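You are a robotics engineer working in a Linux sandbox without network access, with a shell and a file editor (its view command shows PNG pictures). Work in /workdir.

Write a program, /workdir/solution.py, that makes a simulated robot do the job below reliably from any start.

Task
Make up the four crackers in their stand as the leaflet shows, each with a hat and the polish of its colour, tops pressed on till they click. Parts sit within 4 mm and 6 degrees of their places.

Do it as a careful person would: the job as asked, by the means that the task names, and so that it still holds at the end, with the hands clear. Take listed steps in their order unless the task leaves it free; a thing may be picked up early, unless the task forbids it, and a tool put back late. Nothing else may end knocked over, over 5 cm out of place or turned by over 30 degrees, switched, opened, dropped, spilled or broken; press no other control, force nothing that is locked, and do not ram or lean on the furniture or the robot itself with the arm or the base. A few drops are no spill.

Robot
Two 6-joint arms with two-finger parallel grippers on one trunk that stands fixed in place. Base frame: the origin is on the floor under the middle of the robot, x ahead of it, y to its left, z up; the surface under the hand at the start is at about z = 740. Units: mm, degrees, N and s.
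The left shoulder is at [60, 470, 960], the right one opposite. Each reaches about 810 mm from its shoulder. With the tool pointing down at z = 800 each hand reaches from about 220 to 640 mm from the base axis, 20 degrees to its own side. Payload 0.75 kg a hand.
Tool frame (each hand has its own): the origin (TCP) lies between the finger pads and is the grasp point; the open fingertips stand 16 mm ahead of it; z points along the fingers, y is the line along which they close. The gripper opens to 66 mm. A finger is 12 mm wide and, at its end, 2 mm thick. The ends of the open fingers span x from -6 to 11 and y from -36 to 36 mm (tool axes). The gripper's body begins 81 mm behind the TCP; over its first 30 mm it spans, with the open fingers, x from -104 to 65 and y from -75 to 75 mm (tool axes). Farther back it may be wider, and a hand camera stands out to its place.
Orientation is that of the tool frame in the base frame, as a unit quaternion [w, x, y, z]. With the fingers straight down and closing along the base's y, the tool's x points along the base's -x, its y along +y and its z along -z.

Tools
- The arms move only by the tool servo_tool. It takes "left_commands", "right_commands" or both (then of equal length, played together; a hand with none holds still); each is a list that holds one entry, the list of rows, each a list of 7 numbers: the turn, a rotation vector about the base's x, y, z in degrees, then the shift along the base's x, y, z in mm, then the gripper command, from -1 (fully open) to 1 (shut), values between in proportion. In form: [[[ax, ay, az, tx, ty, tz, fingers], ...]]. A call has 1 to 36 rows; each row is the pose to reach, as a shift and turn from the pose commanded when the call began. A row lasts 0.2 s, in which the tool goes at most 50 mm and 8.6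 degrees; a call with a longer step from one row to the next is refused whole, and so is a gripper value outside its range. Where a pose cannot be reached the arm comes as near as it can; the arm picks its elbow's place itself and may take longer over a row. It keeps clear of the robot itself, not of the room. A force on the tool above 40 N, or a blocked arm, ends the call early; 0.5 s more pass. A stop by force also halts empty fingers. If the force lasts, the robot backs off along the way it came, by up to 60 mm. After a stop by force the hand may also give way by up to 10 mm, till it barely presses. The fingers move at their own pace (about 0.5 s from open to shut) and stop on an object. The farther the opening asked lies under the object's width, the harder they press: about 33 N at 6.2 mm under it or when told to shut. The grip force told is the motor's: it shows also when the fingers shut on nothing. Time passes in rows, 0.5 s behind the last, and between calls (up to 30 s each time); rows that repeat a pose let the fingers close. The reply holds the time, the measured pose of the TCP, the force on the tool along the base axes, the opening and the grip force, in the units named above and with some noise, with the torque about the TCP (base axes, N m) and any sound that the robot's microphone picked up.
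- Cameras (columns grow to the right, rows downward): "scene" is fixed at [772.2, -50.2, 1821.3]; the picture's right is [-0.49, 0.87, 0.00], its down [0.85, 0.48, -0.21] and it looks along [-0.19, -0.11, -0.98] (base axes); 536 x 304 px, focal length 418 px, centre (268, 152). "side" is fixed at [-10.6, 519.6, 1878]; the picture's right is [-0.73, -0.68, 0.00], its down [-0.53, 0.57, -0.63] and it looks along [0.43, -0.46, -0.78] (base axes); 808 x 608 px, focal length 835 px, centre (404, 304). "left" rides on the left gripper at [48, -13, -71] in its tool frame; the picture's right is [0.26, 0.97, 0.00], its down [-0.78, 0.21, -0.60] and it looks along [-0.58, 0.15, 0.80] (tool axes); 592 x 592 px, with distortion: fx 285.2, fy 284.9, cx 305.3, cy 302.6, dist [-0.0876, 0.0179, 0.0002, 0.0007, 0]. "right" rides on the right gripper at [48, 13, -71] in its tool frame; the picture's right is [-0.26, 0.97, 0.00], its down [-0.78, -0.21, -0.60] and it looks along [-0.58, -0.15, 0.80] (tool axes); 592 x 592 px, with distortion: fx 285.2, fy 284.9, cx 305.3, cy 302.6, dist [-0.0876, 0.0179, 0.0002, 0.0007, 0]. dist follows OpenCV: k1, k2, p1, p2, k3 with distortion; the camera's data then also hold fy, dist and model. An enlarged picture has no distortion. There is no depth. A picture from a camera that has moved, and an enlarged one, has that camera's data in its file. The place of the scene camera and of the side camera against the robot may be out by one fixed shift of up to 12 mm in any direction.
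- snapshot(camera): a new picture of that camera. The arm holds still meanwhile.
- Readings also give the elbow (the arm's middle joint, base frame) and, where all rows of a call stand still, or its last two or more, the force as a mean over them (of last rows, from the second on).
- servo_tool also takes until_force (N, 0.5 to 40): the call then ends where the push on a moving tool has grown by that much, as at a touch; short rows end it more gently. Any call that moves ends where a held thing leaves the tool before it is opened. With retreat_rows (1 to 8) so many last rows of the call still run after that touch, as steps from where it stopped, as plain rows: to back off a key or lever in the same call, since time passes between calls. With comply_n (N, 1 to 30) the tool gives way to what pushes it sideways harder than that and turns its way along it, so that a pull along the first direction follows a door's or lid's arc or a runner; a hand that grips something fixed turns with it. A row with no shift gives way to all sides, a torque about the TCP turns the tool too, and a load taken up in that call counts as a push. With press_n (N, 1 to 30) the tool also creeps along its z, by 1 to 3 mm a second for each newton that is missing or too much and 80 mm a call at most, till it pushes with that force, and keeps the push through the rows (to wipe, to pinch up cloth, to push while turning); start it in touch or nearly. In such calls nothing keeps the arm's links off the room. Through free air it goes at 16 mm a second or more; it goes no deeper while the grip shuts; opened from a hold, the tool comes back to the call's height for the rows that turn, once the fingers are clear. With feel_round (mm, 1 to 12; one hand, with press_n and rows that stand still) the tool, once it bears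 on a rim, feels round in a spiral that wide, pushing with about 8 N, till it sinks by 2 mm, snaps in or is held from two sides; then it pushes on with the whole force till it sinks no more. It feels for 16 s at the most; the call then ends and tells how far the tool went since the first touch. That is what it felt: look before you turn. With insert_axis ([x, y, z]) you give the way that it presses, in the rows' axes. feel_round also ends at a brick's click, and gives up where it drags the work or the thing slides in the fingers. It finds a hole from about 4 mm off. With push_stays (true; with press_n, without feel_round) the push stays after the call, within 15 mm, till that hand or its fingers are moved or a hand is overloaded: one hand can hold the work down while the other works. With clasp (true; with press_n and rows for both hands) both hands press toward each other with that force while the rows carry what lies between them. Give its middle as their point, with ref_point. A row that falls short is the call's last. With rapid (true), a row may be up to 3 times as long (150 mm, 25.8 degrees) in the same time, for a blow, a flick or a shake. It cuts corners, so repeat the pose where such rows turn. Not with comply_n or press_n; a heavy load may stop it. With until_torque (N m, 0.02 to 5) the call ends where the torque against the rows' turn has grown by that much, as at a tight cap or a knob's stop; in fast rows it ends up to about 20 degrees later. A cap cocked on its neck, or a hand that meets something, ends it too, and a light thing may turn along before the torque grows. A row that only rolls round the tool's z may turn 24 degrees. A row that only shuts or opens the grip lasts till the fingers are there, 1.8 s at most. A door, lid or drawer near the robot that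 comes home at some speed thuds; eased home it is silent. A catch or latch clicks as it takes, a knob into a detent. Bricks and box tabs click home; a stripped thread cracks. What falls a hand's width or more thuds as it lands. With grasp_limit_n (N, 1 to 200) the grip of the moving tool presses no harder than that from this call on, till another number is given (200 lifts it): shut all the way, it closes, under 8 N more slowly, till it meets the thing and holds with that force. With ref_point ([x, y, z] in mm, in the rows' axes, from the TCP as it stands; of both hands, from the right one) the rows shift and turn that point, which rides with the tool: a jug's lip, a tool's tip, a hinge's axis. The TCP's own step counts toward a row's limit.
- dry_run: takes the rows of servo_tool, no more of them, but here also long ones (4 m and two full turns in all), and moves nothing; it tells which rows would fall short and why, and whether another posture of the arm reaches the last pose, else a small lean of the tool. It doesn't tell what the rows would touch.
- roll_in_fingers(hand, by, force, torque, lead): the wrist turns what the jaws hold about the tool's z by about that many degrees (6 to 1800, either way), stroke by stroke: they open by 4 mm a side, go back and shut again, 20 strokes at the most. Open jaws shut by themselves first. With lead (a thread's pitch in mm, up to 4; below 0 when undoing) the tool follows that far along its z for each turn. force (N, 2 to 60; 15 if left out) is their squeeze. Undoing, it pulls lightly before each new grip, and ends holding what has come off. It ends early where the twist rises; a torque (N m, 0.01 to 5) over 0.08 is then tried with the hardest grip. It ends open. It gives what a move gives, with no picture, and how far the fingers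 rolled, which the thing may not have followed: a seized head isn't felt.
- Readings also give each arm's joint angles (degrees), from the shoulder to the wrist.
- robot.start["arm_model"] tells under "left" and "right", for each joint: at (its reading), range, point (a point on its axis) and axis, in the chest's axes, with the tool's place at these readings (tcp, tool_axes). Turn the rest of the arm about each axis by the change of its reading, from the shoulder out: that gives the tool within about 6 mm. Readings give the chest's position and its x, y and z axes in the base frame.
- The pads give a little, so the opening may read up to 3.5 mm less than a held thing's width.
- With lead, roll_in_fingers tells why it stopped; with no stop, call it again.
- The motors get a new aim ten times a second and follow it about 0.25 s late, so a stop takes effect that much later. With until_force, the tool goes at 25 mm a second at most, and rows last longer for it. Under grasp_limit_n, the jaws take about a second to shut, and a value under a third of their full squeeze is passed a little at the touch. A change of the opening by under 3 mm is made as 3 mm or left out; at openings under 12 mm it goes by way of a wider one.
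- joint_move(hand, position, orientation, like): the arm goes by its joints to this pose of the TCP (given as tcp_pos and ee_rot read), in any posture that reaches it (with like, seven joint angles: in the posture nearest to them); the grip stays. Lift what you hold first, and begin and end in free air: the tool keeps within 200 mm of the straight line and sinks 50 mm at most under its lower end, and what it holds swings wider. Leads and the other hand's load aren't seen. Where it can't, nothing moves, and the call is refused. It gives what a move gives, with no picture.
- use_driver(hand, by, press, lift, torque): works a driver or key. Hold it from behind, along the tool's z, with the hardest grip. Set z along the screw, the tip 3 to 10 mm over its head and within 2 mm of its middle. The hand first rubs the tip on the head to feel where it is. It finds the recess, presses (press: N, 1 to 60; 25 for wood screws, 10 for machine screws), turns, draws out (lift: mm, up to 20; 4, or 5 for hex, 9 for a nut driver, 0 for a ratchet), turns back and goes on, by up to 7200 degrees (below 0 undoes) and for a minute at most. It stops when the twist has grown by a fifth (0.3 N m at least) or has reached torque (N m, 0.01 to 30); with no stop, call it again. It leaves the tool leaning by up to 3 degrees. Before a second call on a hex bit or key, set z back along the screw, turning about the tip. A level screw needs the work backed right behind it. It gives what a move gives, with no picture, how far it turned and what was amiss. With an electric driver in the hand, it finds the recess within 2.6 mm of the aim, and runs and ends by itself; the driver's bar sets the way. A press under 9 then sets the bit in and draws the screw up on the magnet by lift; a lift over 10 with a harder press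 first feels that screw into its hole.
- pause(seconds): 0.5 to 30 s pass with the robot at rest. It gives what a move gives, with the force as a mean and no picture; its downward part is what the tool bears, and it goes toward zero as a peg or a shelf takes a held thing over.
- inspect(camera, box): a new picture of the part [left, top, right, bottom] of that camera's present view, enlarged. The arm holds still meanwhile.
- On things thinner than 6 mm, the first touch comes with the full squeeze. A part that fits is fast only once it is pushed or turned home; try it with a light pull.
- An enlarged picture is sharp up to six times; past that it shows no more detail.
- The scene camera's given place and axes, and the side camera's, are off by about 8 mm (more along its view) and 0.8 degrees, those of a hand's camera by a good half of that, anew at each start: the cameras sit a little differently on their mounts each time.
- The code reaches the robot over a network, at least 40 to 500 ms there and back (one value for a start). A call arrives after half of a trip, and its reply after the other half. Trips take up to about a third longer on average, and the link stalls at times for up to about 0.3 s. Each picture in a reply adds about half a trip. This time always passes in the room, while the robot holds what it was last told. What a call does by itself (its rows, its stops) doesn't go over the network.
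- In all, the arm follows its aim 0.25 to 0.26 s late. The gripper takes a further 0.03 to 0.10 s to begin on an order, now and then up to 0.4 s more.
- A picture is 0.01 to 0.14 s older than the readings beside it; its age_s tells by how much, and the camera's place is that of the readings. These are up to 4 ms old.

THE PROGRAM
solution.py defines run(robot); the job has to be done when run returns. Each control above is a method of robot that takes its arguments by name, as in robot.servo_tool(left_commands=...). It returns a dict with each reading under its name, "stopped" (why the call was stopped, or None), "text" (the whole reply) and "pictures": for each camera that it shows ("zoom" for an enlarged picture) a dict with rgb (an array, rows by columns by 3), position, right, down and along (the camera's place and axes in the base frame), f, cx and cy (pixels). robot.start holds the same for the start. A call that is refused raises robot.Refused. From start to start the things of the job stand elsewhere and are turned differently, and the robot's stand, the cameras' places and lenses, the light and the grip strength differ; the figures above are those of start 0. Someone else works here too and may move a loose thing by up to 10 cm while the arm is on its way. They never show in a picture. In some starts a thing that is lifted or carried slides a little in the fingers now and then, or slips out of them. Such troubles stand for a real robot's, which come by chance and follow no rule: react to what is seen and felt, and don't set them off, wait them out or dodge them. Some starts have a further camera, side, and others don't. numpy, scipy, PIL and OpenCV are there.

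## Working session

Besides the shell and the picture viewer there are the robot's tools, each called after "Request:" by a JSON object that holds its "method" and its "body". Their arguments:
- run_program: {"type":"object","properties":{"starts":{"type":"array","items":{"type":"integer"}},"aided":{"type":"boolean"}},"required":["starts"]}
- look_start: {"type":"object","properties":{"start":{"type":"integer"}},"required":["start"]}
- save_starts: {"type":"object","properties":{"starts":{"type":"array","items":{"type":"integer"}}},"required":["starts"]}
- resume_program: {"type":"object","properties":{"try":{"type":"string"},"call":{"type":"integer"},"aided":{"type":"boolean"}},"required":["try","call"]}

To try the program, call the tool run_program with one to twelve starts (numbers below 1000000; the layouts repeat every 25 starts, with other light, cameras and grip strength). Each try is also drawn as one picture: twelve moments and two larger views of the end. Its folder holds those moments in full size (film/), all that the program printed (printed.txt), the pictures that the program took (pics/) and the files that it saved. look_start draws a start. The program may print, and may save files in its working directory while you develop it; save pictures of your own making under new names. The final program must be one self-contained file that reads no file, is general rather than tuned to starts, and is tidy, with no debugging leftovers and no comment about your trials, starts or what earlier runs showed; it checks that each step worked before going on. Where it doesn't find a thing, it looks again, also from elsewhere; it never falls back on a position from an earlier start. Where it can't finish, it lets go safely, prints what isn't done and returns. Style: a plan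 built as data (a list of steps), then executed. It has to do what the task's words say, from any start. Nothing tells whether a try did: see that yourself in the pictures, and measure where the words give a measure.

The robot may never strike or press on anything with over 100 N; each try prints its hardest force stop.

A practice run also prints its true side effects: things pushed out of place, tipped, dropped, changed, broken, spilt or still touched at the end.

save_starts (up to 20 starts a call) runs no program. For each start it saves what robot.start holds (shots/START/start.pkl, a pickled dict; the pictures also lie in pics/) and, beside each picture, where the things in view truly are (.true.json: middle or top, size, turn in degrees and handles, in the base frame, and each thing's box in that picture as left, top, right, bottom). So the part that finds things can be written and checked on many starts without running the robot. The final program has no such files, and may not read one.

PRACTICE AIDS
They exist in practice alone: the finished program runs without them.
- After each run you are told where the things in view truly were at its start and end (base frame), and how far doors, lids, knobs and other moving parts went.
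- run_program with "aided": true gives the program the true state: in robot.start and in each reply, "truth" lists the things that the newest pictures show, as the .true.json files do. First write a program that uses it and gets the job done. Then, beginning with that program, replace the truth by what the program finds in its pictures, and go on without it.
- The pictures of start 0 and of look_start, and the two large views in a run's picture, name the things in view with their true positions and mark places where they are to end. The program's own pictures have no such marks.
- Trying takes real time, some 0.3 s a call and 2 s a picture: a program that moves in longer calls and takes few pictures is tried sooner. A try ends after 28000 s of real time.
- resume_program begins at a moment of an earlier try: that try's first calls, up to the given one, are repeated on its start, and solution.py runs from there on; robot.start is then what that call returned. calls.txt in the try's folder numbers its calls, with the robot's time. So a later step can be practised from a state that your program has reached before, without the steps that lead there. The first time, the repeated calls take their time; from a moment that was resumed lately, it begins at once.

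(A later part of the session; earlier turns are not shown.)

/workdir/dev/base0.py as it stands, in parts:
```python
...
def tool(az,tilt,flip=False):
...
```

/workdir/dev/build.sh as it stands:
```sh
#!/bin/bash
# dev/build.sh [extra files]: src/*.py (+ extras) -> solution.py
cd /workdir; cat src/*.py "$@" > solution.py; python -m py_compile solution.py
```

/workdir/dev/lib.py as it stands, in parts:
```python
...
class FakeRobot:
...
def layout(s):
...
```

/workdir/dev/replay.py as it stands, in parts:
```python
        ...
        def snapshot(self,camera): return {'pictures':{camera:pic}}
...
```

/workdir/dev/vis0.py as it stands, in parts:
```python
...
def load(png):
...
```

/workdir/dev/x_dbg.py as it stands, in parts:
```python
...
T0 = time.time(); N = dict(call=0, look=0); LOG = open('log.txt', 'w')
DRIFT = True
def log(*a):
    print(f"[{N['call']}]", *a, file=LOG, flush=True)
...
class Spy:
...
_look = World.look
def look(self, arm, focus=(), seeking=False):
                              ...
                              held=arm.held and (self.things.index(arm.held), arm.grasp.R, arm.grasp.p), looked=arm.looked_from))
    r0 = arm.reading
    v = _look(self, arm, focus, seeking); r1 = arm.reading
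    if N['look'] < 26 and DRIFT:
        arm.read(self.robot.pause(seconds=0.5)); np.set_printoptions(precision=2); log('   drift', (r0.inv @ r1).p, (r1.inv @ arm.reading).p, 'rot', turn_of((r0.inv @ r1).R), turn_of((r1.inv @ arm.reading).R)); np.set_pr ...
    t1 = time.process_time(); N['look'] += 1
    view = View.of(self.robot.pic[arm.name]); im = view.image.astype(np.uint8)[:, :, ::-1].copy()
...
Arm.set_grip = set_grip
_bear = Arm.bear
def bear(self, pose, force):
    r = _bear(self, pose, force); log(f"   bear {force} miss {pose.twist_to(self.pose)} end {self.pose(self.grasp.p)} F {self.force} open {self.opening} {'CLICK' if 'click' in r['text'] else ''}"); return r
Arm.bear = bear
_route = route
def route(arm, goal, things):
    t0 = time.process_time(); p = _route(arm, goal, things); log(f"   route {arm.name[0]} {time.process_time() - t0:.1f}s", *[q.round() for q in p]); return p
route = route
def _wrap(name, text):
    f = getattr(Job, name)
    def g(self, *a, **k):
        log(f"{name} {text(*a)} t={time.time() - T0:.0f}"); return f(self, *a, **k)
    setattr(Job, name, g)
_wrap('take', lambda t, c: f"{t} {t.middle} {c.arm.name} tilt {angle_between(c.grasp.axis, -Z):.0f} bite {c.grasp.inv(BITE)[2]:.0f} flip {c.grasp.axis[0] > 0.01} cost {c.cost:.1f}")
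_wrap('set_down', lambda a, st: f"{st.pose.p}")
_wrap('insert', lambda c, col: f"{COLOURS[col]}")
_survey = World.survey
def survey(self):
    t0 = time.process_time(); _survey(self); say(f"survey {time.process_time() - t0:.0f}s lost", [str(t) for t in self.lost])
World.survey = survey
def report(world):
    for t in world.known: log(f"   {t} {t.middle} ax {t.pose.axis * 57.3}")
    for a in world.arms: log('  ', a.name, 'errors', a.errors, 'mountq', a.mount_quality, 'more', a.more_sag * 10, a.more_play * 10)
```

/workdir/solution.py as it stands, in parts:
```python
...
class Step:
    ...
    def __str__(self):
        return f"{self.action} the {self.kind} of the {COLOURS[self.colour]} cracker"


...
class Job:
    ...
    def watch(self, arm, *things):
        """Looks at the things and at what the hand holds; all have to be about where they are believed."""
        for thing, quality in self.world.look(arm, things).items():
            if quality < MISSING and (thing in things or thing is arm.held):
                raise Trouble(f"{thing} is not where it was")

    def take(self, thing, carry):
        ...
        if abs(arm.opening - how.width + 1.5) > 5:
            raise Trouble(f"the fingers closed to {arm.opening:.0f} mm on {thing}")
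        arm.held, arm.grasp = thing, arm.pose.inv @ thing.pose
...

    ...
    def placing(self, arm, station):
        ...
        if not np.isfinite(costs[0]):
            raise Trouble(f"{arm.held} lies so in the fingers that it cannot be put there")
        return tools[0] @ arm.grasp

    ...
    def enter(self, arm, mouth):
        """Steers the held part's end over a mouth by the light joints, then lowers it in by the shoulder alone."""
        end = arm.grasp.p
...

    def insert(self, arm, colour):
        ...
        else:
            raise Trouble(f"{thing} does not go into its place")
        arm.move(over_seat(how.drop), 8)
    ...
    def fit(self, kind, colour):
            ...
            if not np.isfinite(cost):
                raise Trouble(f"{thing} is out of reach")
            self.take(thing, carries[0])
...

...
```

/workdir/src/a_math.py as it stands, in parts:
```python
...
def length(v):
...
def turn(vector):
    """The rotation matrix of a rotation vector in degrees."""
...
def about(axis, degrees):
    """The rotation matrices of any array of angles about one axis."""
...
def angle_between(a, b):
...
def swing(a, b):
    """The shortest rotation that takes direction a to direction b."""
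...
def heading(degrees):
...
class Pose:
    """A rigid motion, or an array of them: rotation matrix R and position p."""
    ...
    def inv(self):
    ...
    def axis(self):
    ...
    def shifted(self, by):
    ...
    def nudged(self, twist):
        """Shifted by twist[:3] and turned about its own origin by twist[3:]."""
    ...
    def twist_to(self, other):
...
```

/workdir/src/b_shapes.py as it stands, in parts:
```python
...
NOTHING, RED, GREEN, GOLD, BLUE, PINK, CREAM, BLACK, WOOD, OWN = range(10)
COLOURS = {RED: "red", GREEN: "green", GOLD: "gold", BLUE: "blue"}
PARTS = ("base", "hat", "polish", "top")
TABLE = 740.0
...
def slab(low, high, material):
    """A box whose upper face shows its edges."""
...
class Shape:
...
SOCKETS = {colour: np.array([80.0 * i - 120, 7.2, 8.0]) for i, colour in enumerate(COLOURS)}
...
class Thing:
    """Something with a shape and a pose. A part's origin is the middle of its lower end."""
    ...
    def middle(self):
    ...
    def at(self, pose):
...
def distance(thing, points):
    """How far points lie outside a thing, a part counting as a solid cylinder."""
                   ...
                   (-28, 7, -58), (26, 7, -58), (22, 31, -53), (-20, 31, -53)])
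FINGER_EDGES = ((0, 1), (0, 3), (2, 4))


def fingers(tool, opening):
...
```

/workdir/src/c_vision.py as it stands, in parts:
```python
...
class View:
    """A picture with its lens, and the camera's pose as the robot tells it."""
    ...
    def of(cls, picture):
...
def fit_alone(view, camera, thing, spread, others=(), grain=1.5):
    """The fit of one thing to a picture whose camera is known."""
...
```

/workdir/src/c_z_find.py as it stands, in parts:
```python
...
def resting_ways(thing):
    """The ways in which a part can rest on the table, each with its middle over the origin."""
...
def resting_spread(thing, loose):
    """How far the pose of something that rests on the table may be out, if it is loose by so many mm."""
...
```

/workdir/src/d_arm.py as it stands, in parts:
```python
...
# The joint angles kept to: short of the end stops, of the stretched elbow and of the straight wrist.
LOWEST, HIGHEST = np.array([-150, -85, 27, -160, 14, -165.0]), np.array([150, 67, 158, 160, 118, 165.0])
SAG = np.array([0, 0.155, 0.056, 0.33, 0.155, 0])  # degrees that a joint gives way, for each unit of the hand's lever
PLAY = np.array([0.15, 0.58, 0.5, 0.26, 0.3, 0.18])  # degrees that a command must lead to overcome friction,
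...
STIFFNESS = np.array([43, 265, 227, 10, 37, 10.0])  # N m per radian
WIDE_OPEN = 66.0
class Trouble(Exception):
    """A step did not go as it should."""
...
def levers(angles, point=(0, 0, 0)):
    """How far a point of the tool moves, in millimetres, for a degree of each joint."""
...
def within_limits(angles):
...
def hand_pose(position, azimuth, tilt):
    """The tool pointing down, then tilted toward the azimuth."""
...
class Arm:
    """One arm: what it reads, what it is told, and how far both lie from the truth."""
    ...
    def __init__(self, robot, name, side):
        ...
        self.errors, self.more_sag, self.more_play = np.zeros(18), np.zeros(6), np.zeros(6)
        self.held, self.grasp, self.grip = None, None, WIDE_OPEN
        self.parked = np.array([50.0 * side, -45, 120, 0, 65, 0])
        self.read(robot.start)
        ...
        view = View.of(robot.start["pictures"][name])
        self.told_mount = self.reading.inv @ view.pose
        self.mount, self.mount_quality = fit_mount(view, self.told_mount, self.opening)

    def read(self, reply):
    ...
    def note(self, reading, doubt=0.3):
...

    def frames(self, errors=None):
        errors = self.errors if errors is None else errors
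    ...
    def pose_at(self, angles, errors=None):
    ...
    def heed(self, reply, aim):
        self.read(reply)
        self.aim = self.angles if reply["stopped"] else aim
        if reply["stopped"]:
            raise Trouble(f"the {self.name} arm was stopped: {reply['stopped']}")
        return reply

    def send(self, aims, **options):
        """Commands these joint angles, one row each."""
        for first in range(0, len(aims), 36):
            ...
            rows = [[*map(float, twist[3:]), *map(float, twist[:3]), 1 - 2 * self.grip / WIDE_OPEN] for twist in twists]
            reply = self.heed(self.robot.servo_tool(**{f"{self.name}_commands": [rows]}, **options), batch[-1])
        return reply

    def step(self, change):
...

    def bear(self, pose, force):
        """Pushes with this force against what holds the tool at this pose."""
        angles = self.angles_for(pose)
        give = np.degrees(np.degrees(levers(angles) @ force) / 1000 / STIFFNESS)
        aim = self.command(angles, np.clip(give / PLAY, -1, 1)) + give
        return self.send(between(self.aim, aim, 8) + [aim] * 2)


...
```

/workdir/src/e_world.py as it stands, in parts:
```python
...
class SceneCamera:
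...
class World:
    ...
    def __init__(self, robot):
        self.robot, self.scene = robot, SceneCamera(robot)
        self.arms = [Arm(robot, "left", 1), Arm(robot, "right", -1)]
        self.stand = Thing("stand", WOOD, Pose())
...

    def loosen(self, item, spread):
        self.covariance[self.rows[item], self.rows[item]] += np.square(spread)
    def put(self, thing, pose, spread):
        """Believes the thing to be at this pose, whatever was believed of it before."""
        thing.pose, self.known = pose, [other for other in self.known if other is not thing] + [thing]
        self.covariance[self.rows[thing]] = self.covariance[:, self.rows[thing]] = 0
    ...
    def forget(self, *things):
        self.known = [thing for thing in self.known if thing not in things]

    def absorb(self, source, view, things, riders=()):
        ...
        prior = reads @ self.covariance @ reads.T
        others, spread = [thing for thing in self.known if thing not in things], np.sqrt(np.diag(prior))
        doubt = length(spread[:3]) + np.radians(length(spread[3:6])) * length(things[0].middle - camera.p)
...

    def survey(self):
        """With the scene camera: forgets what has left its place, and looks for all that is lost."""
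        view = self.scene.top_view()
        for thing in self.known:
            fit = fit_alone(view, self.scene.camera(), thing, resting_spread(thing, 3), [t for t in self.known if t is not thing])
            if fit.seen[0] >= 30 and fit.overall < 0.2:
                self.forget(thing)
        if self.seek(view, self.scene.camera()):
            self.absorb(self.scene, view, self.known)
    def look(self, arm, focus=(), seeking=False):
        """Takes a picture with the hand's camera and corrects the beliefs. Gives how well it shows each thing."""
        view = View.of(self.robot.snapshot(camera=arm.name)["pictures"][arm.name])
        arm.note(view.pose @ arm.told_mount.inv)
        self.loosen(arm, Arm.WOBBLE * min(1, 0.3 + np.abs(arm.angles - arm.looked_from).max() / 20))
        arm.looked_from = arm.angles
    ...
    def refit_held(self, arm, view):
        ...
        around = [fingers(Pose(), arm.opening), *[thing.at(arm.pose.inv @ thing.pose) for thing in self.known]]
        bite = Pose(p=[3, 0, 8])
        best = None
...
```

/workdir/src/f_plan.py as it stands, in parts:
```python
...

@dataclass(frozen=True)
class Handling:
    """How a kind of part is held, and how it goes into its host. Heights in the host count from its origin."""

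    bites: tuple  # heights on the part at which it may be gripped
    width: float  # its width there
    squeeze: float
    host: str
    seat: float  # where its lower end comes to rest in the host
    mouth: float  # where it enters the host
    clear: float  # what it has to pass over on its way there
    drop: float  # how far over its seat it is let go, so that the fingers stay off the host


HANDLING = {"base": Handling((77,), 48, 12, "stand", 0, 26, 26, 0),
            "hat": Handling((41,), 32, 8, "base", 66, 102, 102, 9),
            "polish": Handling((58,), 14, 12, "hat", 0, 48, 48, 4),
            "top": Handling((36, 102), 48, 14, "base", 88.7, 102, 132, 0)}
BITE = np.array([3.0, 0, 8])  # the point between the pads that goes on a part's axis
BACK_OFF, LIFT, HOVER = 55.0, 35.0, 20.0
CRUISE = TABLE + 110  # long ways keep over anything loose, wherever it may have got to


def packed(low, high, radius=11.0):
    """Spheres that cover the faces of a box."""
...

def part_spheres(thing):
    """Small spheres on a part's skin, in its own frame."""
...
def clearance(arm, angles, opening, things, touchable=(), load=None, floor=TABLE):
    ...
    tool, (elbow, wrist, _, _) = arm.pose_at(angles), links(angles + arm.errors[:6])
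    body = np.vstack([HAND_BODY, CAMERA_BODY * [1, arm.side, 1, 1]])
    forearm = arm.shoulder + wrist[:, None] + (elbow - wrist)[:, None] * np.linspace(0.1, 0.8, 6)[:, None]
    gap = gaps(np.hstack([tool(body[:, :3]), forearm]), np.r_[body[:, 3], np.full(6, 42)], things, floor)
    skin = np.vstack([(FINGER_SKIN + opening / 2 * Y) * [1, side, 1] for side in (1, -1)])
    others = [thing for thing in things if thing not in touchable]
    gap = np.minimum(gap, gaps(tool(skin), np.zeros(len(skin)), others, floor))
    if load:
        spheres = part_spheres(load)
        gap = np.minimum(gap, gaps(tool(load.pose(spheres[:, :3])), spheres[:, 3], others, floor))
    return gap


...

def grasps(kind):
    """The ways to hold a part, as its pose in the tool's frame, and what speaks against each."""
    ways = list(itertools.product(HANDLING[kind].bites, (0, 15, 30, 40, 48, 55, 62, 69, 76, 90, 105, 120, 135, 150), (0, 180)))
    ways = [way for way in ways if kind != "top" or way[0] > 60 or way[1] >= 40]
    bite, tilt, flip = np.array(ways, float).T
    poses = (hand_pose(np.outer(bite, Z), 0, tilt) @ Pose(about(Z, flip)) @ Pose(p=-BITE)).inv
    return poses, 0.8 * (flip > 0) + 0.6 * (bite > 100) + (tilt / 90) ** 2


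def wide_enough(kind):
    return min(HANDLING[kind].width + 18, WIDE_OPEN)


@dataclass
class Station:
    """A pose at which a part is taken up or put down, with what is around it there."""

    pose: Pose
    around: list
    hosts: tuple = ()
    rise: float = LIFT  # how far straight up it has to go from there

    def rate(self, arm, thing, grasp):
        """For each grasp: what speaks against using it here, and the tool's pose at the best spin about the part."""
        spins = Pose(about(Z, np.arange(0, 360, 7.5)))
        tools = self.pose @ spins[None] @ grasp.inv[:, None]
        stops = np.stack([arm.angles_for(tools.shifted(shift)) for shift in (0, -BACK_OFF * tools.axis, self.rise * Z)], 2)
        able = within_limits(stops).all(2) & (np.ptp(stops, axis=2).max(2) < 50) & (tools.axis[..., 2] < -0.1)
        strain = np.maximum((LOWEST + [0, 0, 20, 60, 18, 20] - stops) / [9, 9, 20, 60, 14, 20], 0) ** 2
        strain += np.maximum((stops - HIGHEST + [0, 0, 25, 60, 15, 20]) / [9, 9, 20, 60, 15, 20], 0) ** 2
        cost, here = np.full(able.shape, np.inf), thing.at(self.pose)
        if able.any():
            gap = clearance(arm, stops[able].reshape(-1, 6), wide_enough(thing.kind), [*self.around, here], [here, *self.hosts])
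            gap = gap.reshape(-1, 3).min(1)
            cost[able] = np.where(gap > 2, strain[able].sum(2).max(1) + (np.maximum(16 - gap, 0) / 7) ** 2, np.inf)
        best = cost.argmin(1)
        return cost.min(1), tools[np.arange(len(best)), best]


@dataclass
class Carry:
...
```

```bash
cd /workdir
python - <<'EOF'
def sub(f,a,b):
    s=open(f).read(); assert s.count(a)==1,(f,a,s.count(a)); open(f,'w').write(s.replace(a,b))
f='src/d_arm.py'
sub(f,'np.array([-150, -85, 27, -160, 14, -165.0]), np.array([150, 67, 158, 160, 118, 165.0])','np.array([-150, -85, 24, -160, 11, -165.0]), np.array([150, 69.5, 158, 160, 118, 165.0])')
sub(f,'''        self.held, self.grasp, self.grip = None, None, WIDE_OPEN
''','''        self.held, self.grasp, self.grip, self.clicked = None, None, WIDE_OPEN, False
''')
sub(f,'''        self.told_mount = self.reading.inv @ view.pose
''','''        self.told_mount, self.pictures = self.reading.inv @ view.pose, 1
''')
sub(f,'''    def frames(self''','''    def snapshot(self):
        """A picture from the hand's camera. Its place tells whether the arm has crept since the last reading."""
        reply = self.robot.snapshot(camera=self.name)
        view = View.of(reply["pictures"][self.name])
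        self.listen(reply)
        self.pictures += 1
        self.told_mount = self.told_mount.nudged(self.told_mount.twist_to(self.reading.inv @ view.pose) / self.pictures)
        self.note(view.pose @ self.told_mount.inv)
        return view

    def listen(self, reply):
        self.clicked |= any(sound in str(reply.get("heard")) for sound in ("snap", "click"))

    def frames(self''')
sub(f,'''        self.read(reply)
        self.aim = self.angles if reply["stopped"] else aim
        if reply["stopped"]:
            raise Trouble(f"the {self.name} arm was stopped: {reply['stopped']}")
        return reply
''','''        self.read(reply)
        self.listen(reply)
        self.aim = self.angles if reply["stopped"] else aim
        if reply["stopped"]:
            raise Trouble(f"the {self.name} arm was stopped: {reply['stopped']}")
        if "out of reach" in reply["text"]:
            raise Trouble(f"the {self.name} arm fell short")
''')
sub(f,'''            reply = self.heed(self.robot.servo_tool(**{f"{self.name}_commands": [rows]}, **options), batch[-1])
        return reply
''','''            self.heed(self.robot.servo_tool(**{f"{self.name}_commands": [rows]}, **options), batch[-1])
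''')
sub(f,'''    def bear(self, pose, force):
        """Pushes with this force against what holds the tool at this pose."""
        angles = self.angles_for(pose)
        give = np.degrees(np.degrees(levers(angles) @ force) / 1000 / STIFFNESS)
        aim = self.command(angles, np.clip(give / PLAY, -1, 1)) + give
        return self.send(between(self.aim, aim, 8) + [aim] * 2)
''','''    def bear(self, angles, force, squeeze):
        """Pushes with about this force against what holds the joints at these angles."""
        give = np.degrees(np.degrees(levers(angles) @ force) / 1000 / STIFFNESS)
        aim = self.command(angles, np.clip(give / PLAY, -1, 1)) + give
        self.send(between(self.aim, aim, 8) + [aim] * 2, grasp_limit_n=squeeze)
''')
f='src/e_world.py'
sub(f,'''        view = View.of(self.robot.snapshot(camera=arm.name)["pictures"][arm.name])
        arm.note(view.pose @ arm.told_mount.inv)
''','''        view = arm.snapshot()
''')
sub(f,'''        self.robot, self.scene = robot, SceneCamera(robot)
''','''        self.scene = SceneCamera(robot)
''')
sub(f,'''    def survey(self):
        """With the scene camera: forgets what has left its place, and looks for all that is lost."""
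        view = self.scene.top_view()
        for thing in self.known:
            fit = fit_alone(view, self.scene.camera(), thing, resting_spread(thing, 3), [t for t in self.known if t is not thing])
            if fit.seen[0] >= 30 and fit.overall < 0.2:
                self.forget(thing)
''','''    def survey(self, fitted):
        """With the scene camera: forgets what has left its place, and looks for all that is lost."""
        view = self.scene.top_view()
        for thing in [thing for thing in self.known if thing not in fitted]:
            fit = fit_alone(view, self.scene.camera(), thing, resting_spread(thing, 3), self.around(thing))
            if fit.seen[0] >= 30 and fit.overall < 0.2:
                self.forget(thing)
        if self.stand not in self.known:
            self.forget(*fitted)
''')
sub(f,'''    def loosen(self''','''    def around(self, *things):
        return [other for other in self.known if other not in things]

    def loosen(self''')
sub(f,'''        self.known = [thing for thing in self.known if thing not in things]
''','''        self.known = self.around(*things)
''')
sub(f,'''thing.pose, self.known = pose, [other for other in self.known if other is not thing] + [thing]''','''thing.pose, self.known = pose, self.around(thing) + [thing]''')
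sub(f,'''[thing for thing in self.known if thing not in things], np.sqrt''','''self.around(*things), np.sqrt''')
s=open(f).read(); a=s.index('        bite = Pose(p=[3, 0, 8])')
open(f,'w').write(s[:a]+'''        slips = sorted(itertools.product(range(-24, 25, 8), range(-90, 91, 15)), key=lambda slip: abs(slip[0]) * 2 + abs(slip[1]))
        best = None
        for count, (slide, pivot) in enumerate(slips):
            guess = Pose(about(Y, pivot), BITE) @ Pose(p=-BITE) @ arm.grasp @ Pose(p=slide * Z)
            fit = fit_alone(view, arm.mount, arm.held.at(guess), [4, 2, 4, 3, 6, 3], around)
            best = max(fit, best or fit, key=lambda fit: fit.presence[0])
            if best.presence[0] > max(0.6 - 0.02 * count, 0.4):
                break
        if best.presence[0] > MISSING:
            arm.grasp = best.things[0].pose
        return best.presence[0]
''')
sub('src/b_shapes.py','''FINGER_EDGES = ((0, 1), (0, 3), (2, 4))
''','''FINGER_EDGES = ((0, 1), (0, 3), (2, 4))
BITE = np.array([3.0, 0, 8])  # the point between the pads that goes on a part's axis
''')
f='src/f_plan.py'
s=open(f).read()
a=s.index('@dataclass(frozen=True)'); b=s.index('BACK_OFF, LIFT')
s=s[:a]+'''@dataclass(frozen=True)
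class Handling:
    """How a kind of part is held, and how it goes into its host. Heights in the stand count from a socket's floor."""

    bites: tuple  # heights on the part at which it may be gripped; only the first does for fitting it
    width: float  # its width there
    squeeze: float
    host: str
    seat: float  # where its lower end comes to rest
    mouth: float  # where it enters its host
    clear: float  # what it has to pass over on its way there
    drop: float  # about how far over its seat it is let go, so that the fingers stay off the host


HANDLING = {"base": Handling((77, 95), 48, 12, "stand", 0, 26, 26, 0),
            "hat": Handling((41,), 32, 8, "base", 66, 102, 102, 8),
            "polish": Handling((58,), 14, 12, "hat", 66, 114, 114, 4),
            "top": Handling((36, 14, 102, 110), 48, 14, "base", 88.7, 102, 132, 0)}
'''+s[b:]
s=s.replace('''def packed(''','''TRUNK = Thing("trunk", BLACK, Pose(), Shape(slab((-200, -700, 500), (183, 700, 846), BLACK)))


def packed(''').replace('''wherever it may have got to


TRUNK''','''wherever it may have got to
TRUNK''')
s=s.replace('''    body = np.vstack([HAND_BODY, CAMERA_BODY * [1, arm.side, 1, 1]])
''','''    body, things = np.vstack([HAND_BODY, CAMERA_BODY * [1, arm.side, 1, 1]]), [*things, TRUNK]
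''')
s=s.replace('''    gap = np.minimum(gap, gaps(tool(skin), np.zeros(len(skin)), others, floor))
    if load:
        spheres = part_spheres(load)
        gap = np.minimum(gap, gaps(tool(load.pose(spheres[:, :3])), spheres[:, 3], others, floor))
    return gap
''','''    gap = np.minimum(gap, gaps(tool(skin), np.zeros(len(skin)), others, floor - 3))
    if load:
        spheres = part_spheres(load)
        gap = np.minimum(gap, gaps(tool(load.pose(spheres[:, :3])), spheres[:, 3], others, floor))
    return gap
''')
s=s.replace('''    skin = np.vstack([(FINGER_SKIN + opening / 2 * Y) * [1, side, 1] for side in (1, -1)])
    others = [thing for thing in things if thing not in touchable]
''','''    skin, others = finger_skin(opening), [thing for thing in things if thing not in touchable]
''').replace('''def part_spheres''','''def finger_skin(opening):
    return np.vstack([(FINGER_SKIN + opening / 2 * Y) * [1, side, 1] for side in (1, -1)])


def part_spheres''')
a=s.index('def grasps(kind)')
s=s[:a]+'''def grasps(kind):
    """The ways to hold a part, as its pose in the tool's frame; what speaks against each; which do for fitting it."""
    bites, tilts = HANDLING[kind].bites, (0, 15, 30, 40, 48, 55, 62, 69, 76, 83, 90, 100, 110, 120, 130, 140, 150)
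    ways = [way for way in itertools.product(bites, (0, 7), tilts, (0, 180)) if kind != "top" or way[0] > 60 or way[2] >= 40]
    bite, shallow, tilt, flip = np.array(ways, float).T
    poses = (hand_pose(np.outer(bite, Z), 0, tilt) @ Pose(about(Z, flip), -about(Z, flip) @ BITE - np.outer(shallow, Z))).inv
    costs = 0.8 * (flip > 0) + 0.3 * np.searchsorted(np.sort(np.abs(np.subtract(bites, bites[0]))), np.abs(bite - bites[0]))
    return poses, costs + 0.6 * shallow + (tilt / 90) ** 2, (bite == bites[0]) & (shallow == 0)


def wide_enough(kind):
    return min(HANDLING[kind].width + 18, 62)


@dataclass(eq=False)
class Station:
    """A pose at which a part is taken up or put down, with what is around it there."""

    pose: Pose
    around: list
    hosts: tuple = ()
    rise: float = LIFT  # how far straight up it has to go from there

    def rate(self, arm, thing, grasp):
        """For each grasp: what speaks against using it here, and the tool's pose at the best spin about the part."""
        spins = Pose(about(Z, np.arange(0, 360, 6)))
        tools = self.pose @ spins[None] @ grasp.inv[:, None]
        stops = np.stack([arm.angles_for(tools.shifted(shift)) for shift in (0, -BACK_OFF * tools.axis, self.rise * Z)], 2)
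        able = within_limits(stops).all(2) & (np.ptp(stops, axis=2).max(2) < 50) & (tools.axis[..., 2] < -0.1)
        strain = np.maximum((LOWEST + [0, 0, 23, 60, 21, 20] - stops) / [9, 9, 20, 60, 14, 20], 0) ** 2
        strain += np.maximum((stops - HIGHEST + [0, 6, 25, 60, 15, 20]) / [9, 3, 20, 60, 15, 20], 0) ** 2
        cost, here = np.full(able.shape, np.inf), thing.at(self.pose)
        if able.any():
            gap = clearance(arm, stops[able].reshape(-1, 6), wide_enough(thing.kind), [*self.around, here], [here, *self.hosts])
            gap = gap.reshape(-1, 3).min(1)
            cost[able] = np.where(gap > 2, strain[able].sum(2).max(1) + (np.maximum(16 - gap, 0) / 6) ** 2, np.inf)
        best = cost.argmin(1)
        return cost.min(1), tools[np.arange(len(best)), best]


def free_places(arms, thing, around, count, lying=False):
    """Stations on the table for a part, the roomy ones and those within easy reach first."""
    grid = np.stack(np.meshgrid(np.arange(290.0, 620, 15), np.arange(-600.0, 400, 15), [TABLE + 20]), -1).reshape(-1, 3)
    room = np.min([distance(other, grid) for other in around], 0) - (thing.height / 2 if lying else thing.radius)
    far = np.array([length(grid - arm.shoulder) for arm in arms])
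    merit = np.minimum(room, 70) - np.maximum(far.max(0) - 650, 0) / 8 - np.maximum(far.min(0) - 600, 0) / 3
    points = []
    for k in np.argsort(-merit):
        if room[k] > 18 and len(points) < count and all(length(grid[k] - point) > 70 for point in points):
            points.append(grid[k])
    ways = resting_ways(thing)
    return [Station(way.shifted(point * [1, 1, 0]), around) for point in points for way in (ways[1::4] if lying else ways[:1])]


@dataclass
class Carry:
    """One arm takes a part to a station, on a way that costs so much in all. Pick is the tool's pose at the part."""

    thing: Thing
    arm: Arm
    pick: Pose
    station: Station
    cost: float


class Planner:
    """Finds how to take one part to its goal, by way of free places on the table if need be."""

    RELAY = 4.0

    def __init__(self, arms, thing, around, goal):
        self.arms, self.thing, self.source, self.goal = arms, thing, Station(thing.pose, around), goal
        self.grasps, self.costs, fitting = grasps(thing.kind)
        self.ratings, self.useful = {}, np.ones(len(self.costs), bool)
        at_source = self.rated(self.source)[0]
        self.useful = fitting
        self.useful = np.isfinite(at_source).any(0) | np.isfinite(self.rated(goal)[0]).any(0)

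    def rated(self, station):
        """For each arm and grasp, the cost and the tool's pose at a station."""
        if station not in self.ratings:
            costs, tools = np.full((2, len(self.costs)), np.inf), []
            for cost, arm in zip(costs, self.arms):
                cost[self.useful], poses = station.rate(arm, self.thing, self.grasps[self.useful])
                tools.append(poses)
            self.ratings[station] = costs, tools
        return self.ratings[station]

    def chain(self, *relays):
        """The first carry of the way through these stations."""
        stations = self.source, *relays, self.goal
        legs = [self.rated(a)[0] + self.rated(b)[0] + self.costs for a, b in zip(stations, stations[1:])]
        side, k = np.unravel_index(legs[0].argmin(), legs[0].shape)
        cost = sum(leg.min() for leg in legs) + self.RELAY * len(relays)
        return Carry(self.thing, self.arms[side], self.rated(self.source)[1][side][k], stations[1], cost)

    def first_carry(self, keep_off=(), direct=True):
        """The first carry of the cheapest way, whose relays keep off some further things."""
        best, relays = self.chain(), []
        if not direct:
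            best.cost = np.inf
        least = self.rated(self.source)[0].min() + self.rated(self.goal)[0].min()
        if not np.isfinite(least):
            return best
        for lying, bearable in ((False, 6), (True, 10))[:1 + self.thing.lying]:
            for relay in free_places(self.arms, self.thing, [*self.source.around, *keep_off], 3 if lying else 10, lying):
                if best.cost > least + bearable + 0.3 * len(relays):
                    relays.append(relay)
                    best = min(best, self.chain(relay), key=lambda carry: carry.cost)
        return min(best, best, *[self.chain(*pair) for pair in itertools.permutations(relays, 2)], key=lambda carry: carry.cost)
'''
open(f,'w').write(s)
EOF
cat > src/g_job.py <<'EOF'


# --------------------------------------------------------------------------------- the crackers


def upright(thing):
    return Pose(swing(thing.pose.axis, Z) @ thing.pose.R, thing.middle - thing.shape.middle[2] * Z)


class Crackers:
    """Which parts are in their places, where the others belong, and which to move next."""

    AWKWARD = 14.0  # a way that costs more than this is worth clearing

    def __init__(self, world):
        self.world, self.fitted = world, {}

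    def loose(self):
        return [thing for thing in self.world.around(*self.fitted.values()) if thing.kind in PARTS]

    def host(self, kind, colour):
        return self.fitted.get((HANDLING[kind].host, colour), self.world.stand)

    def seat(self, kind, colour):
        host = self.host(kind, colour)
        floor = SOCKETS[colour] if host is self.world.stand else -HANDLING[host.kind].seat * Z
        return host.pose @ Pose(p=floor + HANDLING[kind].seat * Z)

    def review(self):
        """A fitted part that has turned up elsewhere is loose again; one that hasn't is in its place."""
        for (kind, colour), part in list(self.fitted.items()):
            if part in self.world.known and length(part.pose.p - self.seat(kind, colour).p) > 40:
                del self.fitted[kind, colour]
            elif part not in self.world.known and self.world.stand in self.world.known:
                self.world.put(part, self.seat(kind, colour), HOST_SPREAD * 2)

    def to_come(self, kind):
        """The parts that may stand in the sockets by the time that it is this kind's turn."""
        return [Thing(earlier, colour, self.seat(earlier, colour))
                for earlier in PARTS[:PARTS.index(kind) + 1] for colour in COLOURS]

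    def colour_of(self, thing):
        if thing.colour in COLOURS:
            return thing.colour
        return min(COLOURS, key=lambda colour: length(self.seat(thing.kind, colour).p - thing.middle))

    def goal(self, thing, colour, around):
        how, seat = HANDLING[thing.kind], self.seat(thing.kind, colour)
        hosts = [self.world.stand] + [part for (_, its), part in self.fitted.items() if its == colour]
        return Station(seat.shifted(how.drop * Z), around, hosts, how.clear - how.seat - how.drop + HOVER)

    def walled_in(self, thing):
        """Whether the crackers, as they grow, would make this part much harder to get at."""
        fixed = [other for other in self.world.known if other.kind not in PARTS]
        poses, costs, _ = grasps(thing.kind)

        def cost(around):
            return min((Station(thing.pose, around).rate(arm, thing, poses)[0] + costs).min() for arm in self.world.arms)

        return distance(self.world.stand, thing.middle) < 200 and cost(fixed + self.to_come(thing.kind)) > cost(fixed) + 3

    def way_in(self, thing, colour, without=None):
        around = self.world.around(thing, without)
        return Planner(self.world.arms, thing, around, self.goal(thing, colour, around)).first_carry()

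    def way_aside(self, thing, without=None):
        around = self.world.around(thing, without)
        fixed = [other for other in around if other.kind not in PARTS]
        planner = Planner(self.world.arms, thing, around, self.goal(thing, self.colour_of(thing), fixed))
        return planner.first_carry([thing, *self.to_come(thing.kind)], direct=False)

    def cleared(self, thing, way):
        """The first carry of a part's way or, where loose parts block that way, one that moves such a part aside."""
        best = way(None)
        if best.cost > self.AWKWARD:
            ends = np.array([thing.middle, best.station.pose.p])
            near = sorted((other for other in self.loose() if other is not thing), key=lambda other: distance(other, ends).min())
            for other in [other for other in near if distance(other, ends).min() < 150][:5]:
                eased = min(way(other).cost, 100) + Planner.RELAY
                if eased < best.cost:
                    aside = self.way_aside(other)
                    best = min(best, replace(aside, cost=eased + aside.cost), key=lambda carry: carry.cost)
        if not np.isfinite(best.cost):
            raise Trouble(f"{thing} is out of reach")
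        return best

    def next_to_fit(self, kind, colour):
        """The next carry toward fitting a part."""
        parts = [thing for thing in self.loose() if thing.kind == kind and thing.colour in (colour, PINK)]
        if not parts:
            raise Trouble(f"no such {kind} is to be seen")
        if len(parts) > 1:
            parts.sort(key=lambda thing: self.way_in(thing, colour).cost)
        return self.cleared(parts[0], lambda without: self.way_in(parts[0], colour, without))

    def next_to_free(self):
        """The next carry toward leaving no part where the crackers would wall it in, or None."""
        for thing in self.loose():
            if self.walled_in(thing):
                return self.cleared(thing, lambda without: self.way_aside(thing, without))
        return None
EOF
git mv 2>/dev/null; mv src/g_job.py src/g_crackers.py
cat > src/h_job.py <<'EOF'


# ------------------------------------------------------------------------------------- the job

# Where the hands go to look the table over: bearing from the shoulder (inward), reach, height, roll and lean.
LOOKOUTS = ((40, 330, 1040, 0, 0), (70, 380, 1020, -35, 12), (40, 500, 1020, 30, -12), (5, 400, 1030, -20, 10))
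HOST_SPREAD = np.array([1, 1, 0.4, 0.4, 0.4, 0.4])  # how far a host may have been pushed since the last look


def backed(tool, by):
    return tool.shifted(-by * tool.axis)


class Job:
    """What the arms do. Each action looks whether it has worked, and raises Trouble if it hasn't."""

    def __init__(self, robot):
        self.world = World(robot)
        self.crackers = Crackers(self.world)
        self.way_back = {}  # for an arm that is among the things, the pose to which it can go straight back

    def park(self, *arms):
        for arm in arms:
            if np.abs(arm.angles - arm.parked).max() > 8:
                arm.follow(route(arm, arm.parked, self.world.known))

    def travel(self, arm, pose):
        self.park(*[other for other in self.world.arms if other is not arm])
        arm.follow(route(arm, arm.angles_for(pose), self.world.known))

    def survey(self):
        self.park(*self.world.arms)
        self.world.survey(self.crackers.fitted.values())
        self.crackers.review()

    def look_around(self, everywhere=False):
        """Looks the table over with the hands' cameras: from everywhere, or till nothing is lost."""
        for arm, (inward, reach, height, roll, lean) in itertools.product(self.world.arms, LOOKOUTS):
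            if everywhere or self.world.lost:
                azimuth = -arm.side * inward
                pose = hand_pose((arm.shoulder + reach * heading(azimuth)) * [1, 1, 0] + height * Z, azimuth, 0)
                self.travel(arm, pose @ Pose(about(X, lean) @ about(Z, roll)))
                self.world.look(arm, seeking=True)
                self.crackers.review()

    def watch(self, arm, *things):
        """Looks at the things and at what the hand holds; all have to be about where they are believed."""
        for thing, presence in self.world.look(arm, things).items():
            if presence < MISSING and (thing in things or thing is arm.held):
                self.world.forget(thing)
                raise Trouble(f"{thing} is not where it was")

    def take(self, carry):
        thing, arm, how = carry.thing, carry.arm, HANDLING[carry.thing.kind]
        hold, lead = thing.pose.inv @ carry.pick, np.zeros(3)
        arm.grip = wide_enough(thing.kind)
        self.travel(arm, backed(carry.pick, BACK_OFF))
        self.way_back[arm] = arm.pose
        self.watch(arm, thing)
        for _ in range(3):
            arm.move(backed(thing.pose @ hold, 28))
            self.watch(arm, thing)
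            arm.move((thing.pose @ hold).shifted(lead))
            self.watch(arm, thing)
            miss = arm.pose(BITE) - (thing.pose @ hold)(BITE)
            if length(miss) < 3.8:
                break
            lead = np.clip(lead - 0.6 * miss, -4, 4)
        arm.set_grip(0, how.squeeze)
        if not how.width - 12 < arm.opening < how.width + 4:
            raise Trouble(f"the fingers closed to {arm.opening:.0f} mm on {thing}")
        arm.held, arm.grasp = thing, arm.pose.inv @ thing.pose
        self.world.forget(thing)
        self.way_back[arm] = arm.pose.shifted(LIFT * Z)
        self.go_back(arm)
        self.watch(arm)

    def go_back(self, arm):
        arm.move(self.way_back.pop(arm))

    def let_go(self, arm, pose, spread):
        thing, arm.held = arm.held, None
        self.world.put(thing, pose, spread)
        self.way_back[arm] = backed(arm.pose, BACK_OFF)
        arm.set_grip(wide_enough(thing.kind))
        self.go_back(arm)
        self.watch(arm, thing)

    def placing(self, arm, *stations):
        """The pose, spin included, at which the arm can best put what it holds at one of the stations."""
        costs, tools = min((station.rate(arm, arm.held, arm.grasp[None]) for station in stations), key=lambda rating: rating[0][0])
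        if not np.isfinite(costs[0]):
            raise Trouble(f"{arm.held} lies so in the fingers that it cannot be put there")
        return tools[0] @ arm.grasp

    def set_down(self, arm, *stations):
        place = self.placing(arm, *stations)
        self.travel(arm, place.shifted(LIFT * Z) @ arm.grasp.inv)
        self.way_back[arm] = arm.pose
        self.watch(arm)
        arm.move(place.shifted(12 * Z) @ arm.grasp.inv)
        self.watch(arm)
        arm.move(place.shifted(-1.5 * Z) @ arm.grasp.inv, 8)
        self.let_go(arm, place, resting_spread(arm.held.at(place), 3))

    def enter(self, arm, mouth):
        """Steers the held part's end over a mouth by the light joints, then lowers it in by the shoulder alone."""
        end = arm.grasp.p
        for tolerance in (0.5, 0.6, 0.7, 0.8, 1.0, 1.3, np.inf):
            slopes, way = levers(arm.angles + arm.errors[:6], end), mouth - arm.pose(end)
            aside = (way - slopes[1] * min(way[2], 0) / slopes[1, 2])[:2]
            if length(aside) < tolerance:
                break
            ease = np.array([0.1, 0, 0, 1, 1, 0])
            change = ease * np.linalg.lstsq((slopes[:, :2] * ease[:, None]).T, aside, rcond=None)[0]
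            arm.step(change * (length(slopes * change[:, None]) > 0.25))
        arm.step(np.eye(6)[1] * (way[2] - 7) / slopes[1, 2])

    def press(self, arm):
        """Presses the held top down, harder and harder, till it clicks or slides in the fingers."""
        angles, start, aside = arm.angles, arm.pose(BITE), np.zeros(3)
        for push in np.arange(2.0, 32, 2):
            moved = arm.pose(BITE) - start
            if arm.clicked or moved[2] < -12:
                break
            aside -= 0.3 * moved * [1, 1, 0]
            arm.bear(angles, aside - push * Z, min(HANDLING["top"].squeeze + 1.5 * push, 30))
        arm.bear(arm.angles, np.zeros(3), HANDLING["top"].squeeze)

    def insert(self, arm, colour):
        thing, how, host = arm.held, HANDLING[arm.held.kind], self.crackers.host(arm.held.kind, colour)
        planned, depth = self.placing(arm, self.crackers.goal(thing, colour, self.world.known)), how.mouth - how.seat

        def seat():
            return self.crackers.seat(thing.kind, colour)

        def over_seat(height):
            return Pose(swing(planned.axis, Z) @ planned.R, seat().p + height * Z) @ arm.grasp.inv

        def height():
            return arm.pose(arm.grasp.p)[2] - seat().p[2]

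        def watch():
            self.world.put(host, host.pose if host is self.world.stand else upright(host), HOST_SPREAD)
            self.watch(arm, host)

        def fingers_free(height):
            skin = np.vstack([finger_skin(opening) for opening in np.linspace(arm.opening, wide_enough(thing.kind), 4)])
            return not how.drop or distance(host, over_seat(height)(skin)).min() > 3

        self.travel(arm, over_seat(how.clear - how.seat + HOVER))
        self.way_back[arm], arm.clicked = arm.pose, False
        watch()
        for _ in range(6):
            arm.move(over_seat(depth + 7), 8)
            watch()
            if height() > depth + 2:
                self.enter(arm, seat().p + depth * Z)
                watch()
                if height() < depth - 3.5:
                    break
            arm.move(over_seat(depth + HOVER + 4))
            watch()
        else:
            raise Trouble(f"{thing} does not go into its place")
        drop = next((height for height in range(20) if fingers_free(height)), 20)
        for _ in range(3):
            arm.move(over_seat(drop), 8)
            watch()
            if height() < drop + 4:
                break
        self.crackers.fitted[thing.kind, colour] = thing
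        if thing.kind == "top":
            self.press(arm)
        self.let_go(arm, over_seat(0) @ arm.grasp, [1.5, 1.5, 3, 1, 1, 0.01])

    def carry_out(self, carry, colour=None):
        self.take(carry)
        if carry.station.hosts:
            self.insert(carry.arm, colour)
        else:
            self.set_down(carry.arm, carry.station)

    def find(self):
        """Finds everything. The views from all sides also show how the arms differ from their readings."""
        self.survey()
        self.look_around(everywhere=True)
        if self.world.lost:
            raise Trouble(f"{self.world.lost[0]} is not to be seen")

    def free(self):
        """Sets aside the parts that would be out of reach behind the crackers."""
        for _ in self.world.things:
            carry = self.crackers.next_to_free()
            if carry is None:
                return
            self.carry_out(carry)

    def fit(self, kind, colour):
        for _ in range(6):
            self.carry_out(self.crackers.next_to_fit(kind, colour), colour)
            if (kind, colour) in self.crackers.fitted:
                return
        raise Trouble(f"the {kind} gets no nearer to its place")

    def withdraw(self, arm):
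        """Takes the hand out from among the things, holding on only to what it carries."""
        arm.step(np.zeros(6))
        if arm.held and (arm.opening < HANDLING[arm.held.kind].width - 12 or arm.held in self.crackers.fitted.values()):
            arm.held = None
        if not arm.held and arm.grip == 0:
            arm.set_grip(min(arm.opening + 18, WIDE_OPEN))
        if arm in self.way_back:
            self.go_back(arm)

    def recover(self):
        """After trouble: gets the hands clear and empty, and finds out where things are now."""
        for arm in self.world.arms:
            self.withdraw(arm)
        self.survey()
        for arm in self.world.arms:
            if arm.held:
                around = self.world.known + self.crackers.to_come("top") * (self.world.stand in self.world.known)
                try:
                    self.set_down(arm, *free_places(self.world.arms, arm.held, around, 12))
                except Trouble:
                    self.set_down(arm, *free_places(self.world.arms, arm.held, around, 6, lying=True))
        self.look_around()

    def finish(self):
        self.park(*self.world.arms)


@dataclass(frozen=True)
class Step:
    """An action of the Job, and the part that it is for."""

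    action: str
    kind: str = None
    colour: int = None

    def __str__(self):
        return self.action + (f" the {self.kind} of the {COLOURS[self.colour]} cracker" if self.kind else "")


def make_plan(job):
    """The leaflet's steps. In each, the socket that is hardest to reach comes first."""
    order = sorted(COLOURS, key=lambda colour: -min(length(job.crackers.seat("base", colour).p - arm.shoulder)
                                                   for arm in job.world.arms))
    return [Step("free"), *[Step("fit", kind, colour) for kind in PARTS for colour in order], Step("finish")]


def attempt(job, step, errors):
    """Carries out a step, recovering from trouble and trying again. Tells whether it got done."""
    for count in range(8):
        try:
            if count:
                job.recover()
            if (step.kind, step.colour) not in job.crackers.fitted:
                getattr(job, step.action)(*(step.kind, step.colour) if step.kind else ())
            return True
        except errors as trouble:
            print(f"{step}: {trouble}")
    return False


def run(robot):
    job, errors = Job(robot), (Trouble, robot.Refused)
    attempt(job, Step("find"), errors)
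    for step in make_plan(job):
        attempt(job, step, errors)
EOF
cat > dev/plan2.py <<'EOF'
exec(open('/workdir/dev/lib.py').read())
off=float(sys.argv[1]); r=FakeRobot(0); w0=World(r)
def tiltof(c): return int(round(angle_between(c.pick.axis,-c.thing.pose.axis)))
for s in map(int,sys.argv[2:]):
    w=World.__new__(World); w.arms=w0.arms; T=layout(s); w.stand=[t for t in T if t.kind=='stand'][0]; w.known=w.things=T
    for a in w.arms: a.errors=np.zeros(18); a.errors[1]=off
    class J: world=w; crackers=Crackers(w)
    C=J.crackers; t0=time.time(); out=[]; n=0; worst=0
    def do(c,colour=None):
        global n,worst; n+=1; t=c.thing; g=(c.pick.inv@t.pose); b=g.inv(BITE)
        if c.cost>9 or colour is None: out.append(f"{t.kind[0]}{COLOURS.get(t.colour,'')[:2]}{'*' if colour is None else ''}:{c.cost:.0f}{c.arm.name[0].upper()}{tiltof(c)}b{b[2]:.0f}{'s' if length(b[:2])>1 else ''}")
        t.pose=c.station.pose
        if c.station.hosts: t.pose=C.seat(t.kind,colour); C.fitted[t.kind,colour]=t
    for st in make_plan(J):
        try:
            if st.action=='free':
                for _ in range(10):
                    c=C.next_to_free()
                    if c is None: break
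                    do(c)
            if st.action=='fit':
                for _ in range(6):
                    do(C.next_to_fit(st.kind,st.colour),st.colour)
                    if (st.kind,st.colour) in C.fitted: break
                else: out.append(f'LOOP({st})')
        except Trouble as e: out.append(f'FAIL({st}: {e})')
    print(s,'%.0fs'%(time.time()-t0),n,' '.join(out),flush=True)
EOF
export OMP_NUM_THREADS=1; (timeout 560 python dev/plan2.py 0 0 1 5 7 8 9 > /tmp/p1.txt 2>&1 &  timeout 560 python dev/plan2.py 0 13 17 19 23 24 15 > /tmp/p2.txt 2>&1; wait); cat /tmp/p1.txt /tmp/p2.txt
```

```text
0 42s 21 
1 46s 20 bgr*:5R55b95 tbl:12R62b102
5 52s 19 h*:5R40b41
7 39s 20 tre:14L90b14s tgo:9L48b36
8 55s 19 h*:5R48b41
9 121s 22 bbl*:4R48b77 bre*:26R62b95 tgr*:9R90b36 tre:13L90b14s
13 37s 17 
17 40s 18 
19 47s 19 tre:9L55b102
23 42s 21 
24 49s 22 
15 41s 20 
```

```bash
cd /workdir
python - <<'EOF'
s=open('dev/x_dbg.py').read()
s=s.replace("DRIFT = True\n","")
a=s.index("    r0 = arm.reading"); b=s.index("    t1 = time.process_time(); N['look']")
s=s[:a]+"    v = _look(self, arm, focus, seeking)\n"+s[b:]
a=s.index("_bear = Arm.bear")
s=s[:a]+'''_bear = Arm.bear
def bear(self, angles, force, squeeze):
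    _bear(self, angles, force, squeeze); log(f"   bear {force} sq {squeeze} moved {self.pose_at(angles).twist_to(self.pose)} F {self.force} open {self.opening} {'CLICK' if self.clicked else ''}")
Arm.bear = bear
_route = route
def route(arm, goal, things):
    t0 = time.process_time(); p = _route(arm, goal, things); log(f"   route {arm.name[0]} {time.process_time() - t0:.1f}s", *[q.round() for q in p]); return p
def _wrap(name, text):
    f = getattr(Job, name)
    def g(self, *a, **k):
        if name == 'take': save_state(self)
        log(f"{name} {text(*a)} t={time.time() - T0:.0f}"); return f(self, *a, **k)
    setattr(Job, name, g)
def _carry(c):
    g = c.pick.inv @ c.thing.pose; b = g.inv(BITE)
    return f"{c.thing} {c.thing.middle} {c.arm.name} tilt {angle_between(g.axis, -Z):.0f} bite {b[2]:.0f}{' shallow' if length(b[:2]) > 1 else ''}{' flip' if g.axis[0] > 0.01 else ''} cost {c.cost:.1f} to {c.station.pose.p}"
_wrap('take', _carry)
_wrap('set_down', lambda a, *st: f"{st[0].pose.p}")
_wrap('insert', lambda c, col: f"{COLOURS[col]}")
_wrap('recover', lambda: "")
_survey = World.survey
def survey(self, fitted):
    t0 = time.process_time(); _survey(self, fitted); log(f"survey {time.process_time() - t0:.0f}s lost", [str(t) for t in self.lost])
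World.survey = survey
ARM_KEYS = 'errors more_sag more_play aim grip looked_from pictures angles'.split()
def save_state(job):
    w = job.world; P = lambda p: (p.R, p.p)
    pickle.dump(dict(start=job.first, arms=[{k: getattr(a, k) for k in ARM_KEYS} | dict(told=P(a.told_mount)) for a in w.arms], cov=w.covariance, scene=w.scene.errors,
                     things=[P(t.pose) for t in w.things], known=[w.things.index(t) for t in w.known], fitted={k: w.things.index(t) for k, t in job.crackers.fitted.items()}), open(f"S{N['call']:04d}.pkl", 'wb'))
RESUME = None
_init = Job.__init__
def init(self, robot):
    global JOB; JOB = self
    st = RESUME and pickle.load(open(RESUME, 'rb'))
    if st: robot.start = st['start']; N['call'] = int(RESUME[-8:-4])
    _init(self, robot); self.first = robot.start
    if st:
        w = self.world; rep = robot.pause(seconds=0.5); w.covariance, w.scene.errors = st['cov'], st['scene']
        for a, d in zip(w.arms, st['arms']):
            a.told_mount = Pose(*d.pop('told')); a.__dict__.update(d); a.read(rep)
        for t, p in zip(w.things, st['things']): t.pose = Pose(*p)
        w.known = [w.things[i] for i in st['known']]; self.crackers.fitted.update({k: w.things[i] for k, i in st['fitted'].items()})
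        self.find = lambda: None
        if any(k[0] == 'base' for k in st['fitted']): self.free = lambda: None
Job.__init__ = init
_print = print
def print(*a, **k):
    if k: return _print(*a, **k)
    log('TROUBLE', *a); _print(f"[{N['call']}]", *a, flush=True)
def report(world):
    for t in world.known: log(f"   {t} {t.middle} ax {t.pose.axis[:2] * 57.3}")
    for a in world.arms: log('  ', a.name, 'errors', a.errors, 'mountq', a.mount_quality, 'more', a.more_sag * 10, a.more_play * 10)
_run = run
def run(robot):
    try: _run(Spy(robot))
    finally: log('END', f't={time.time() - T0:.0f}'); report(JOB.world)
'''
open('dev/x_dbg.py','w').write(s)
EOF
dev/build.sh dev/x_dbg.py && echo ok
```

```text
ok
```

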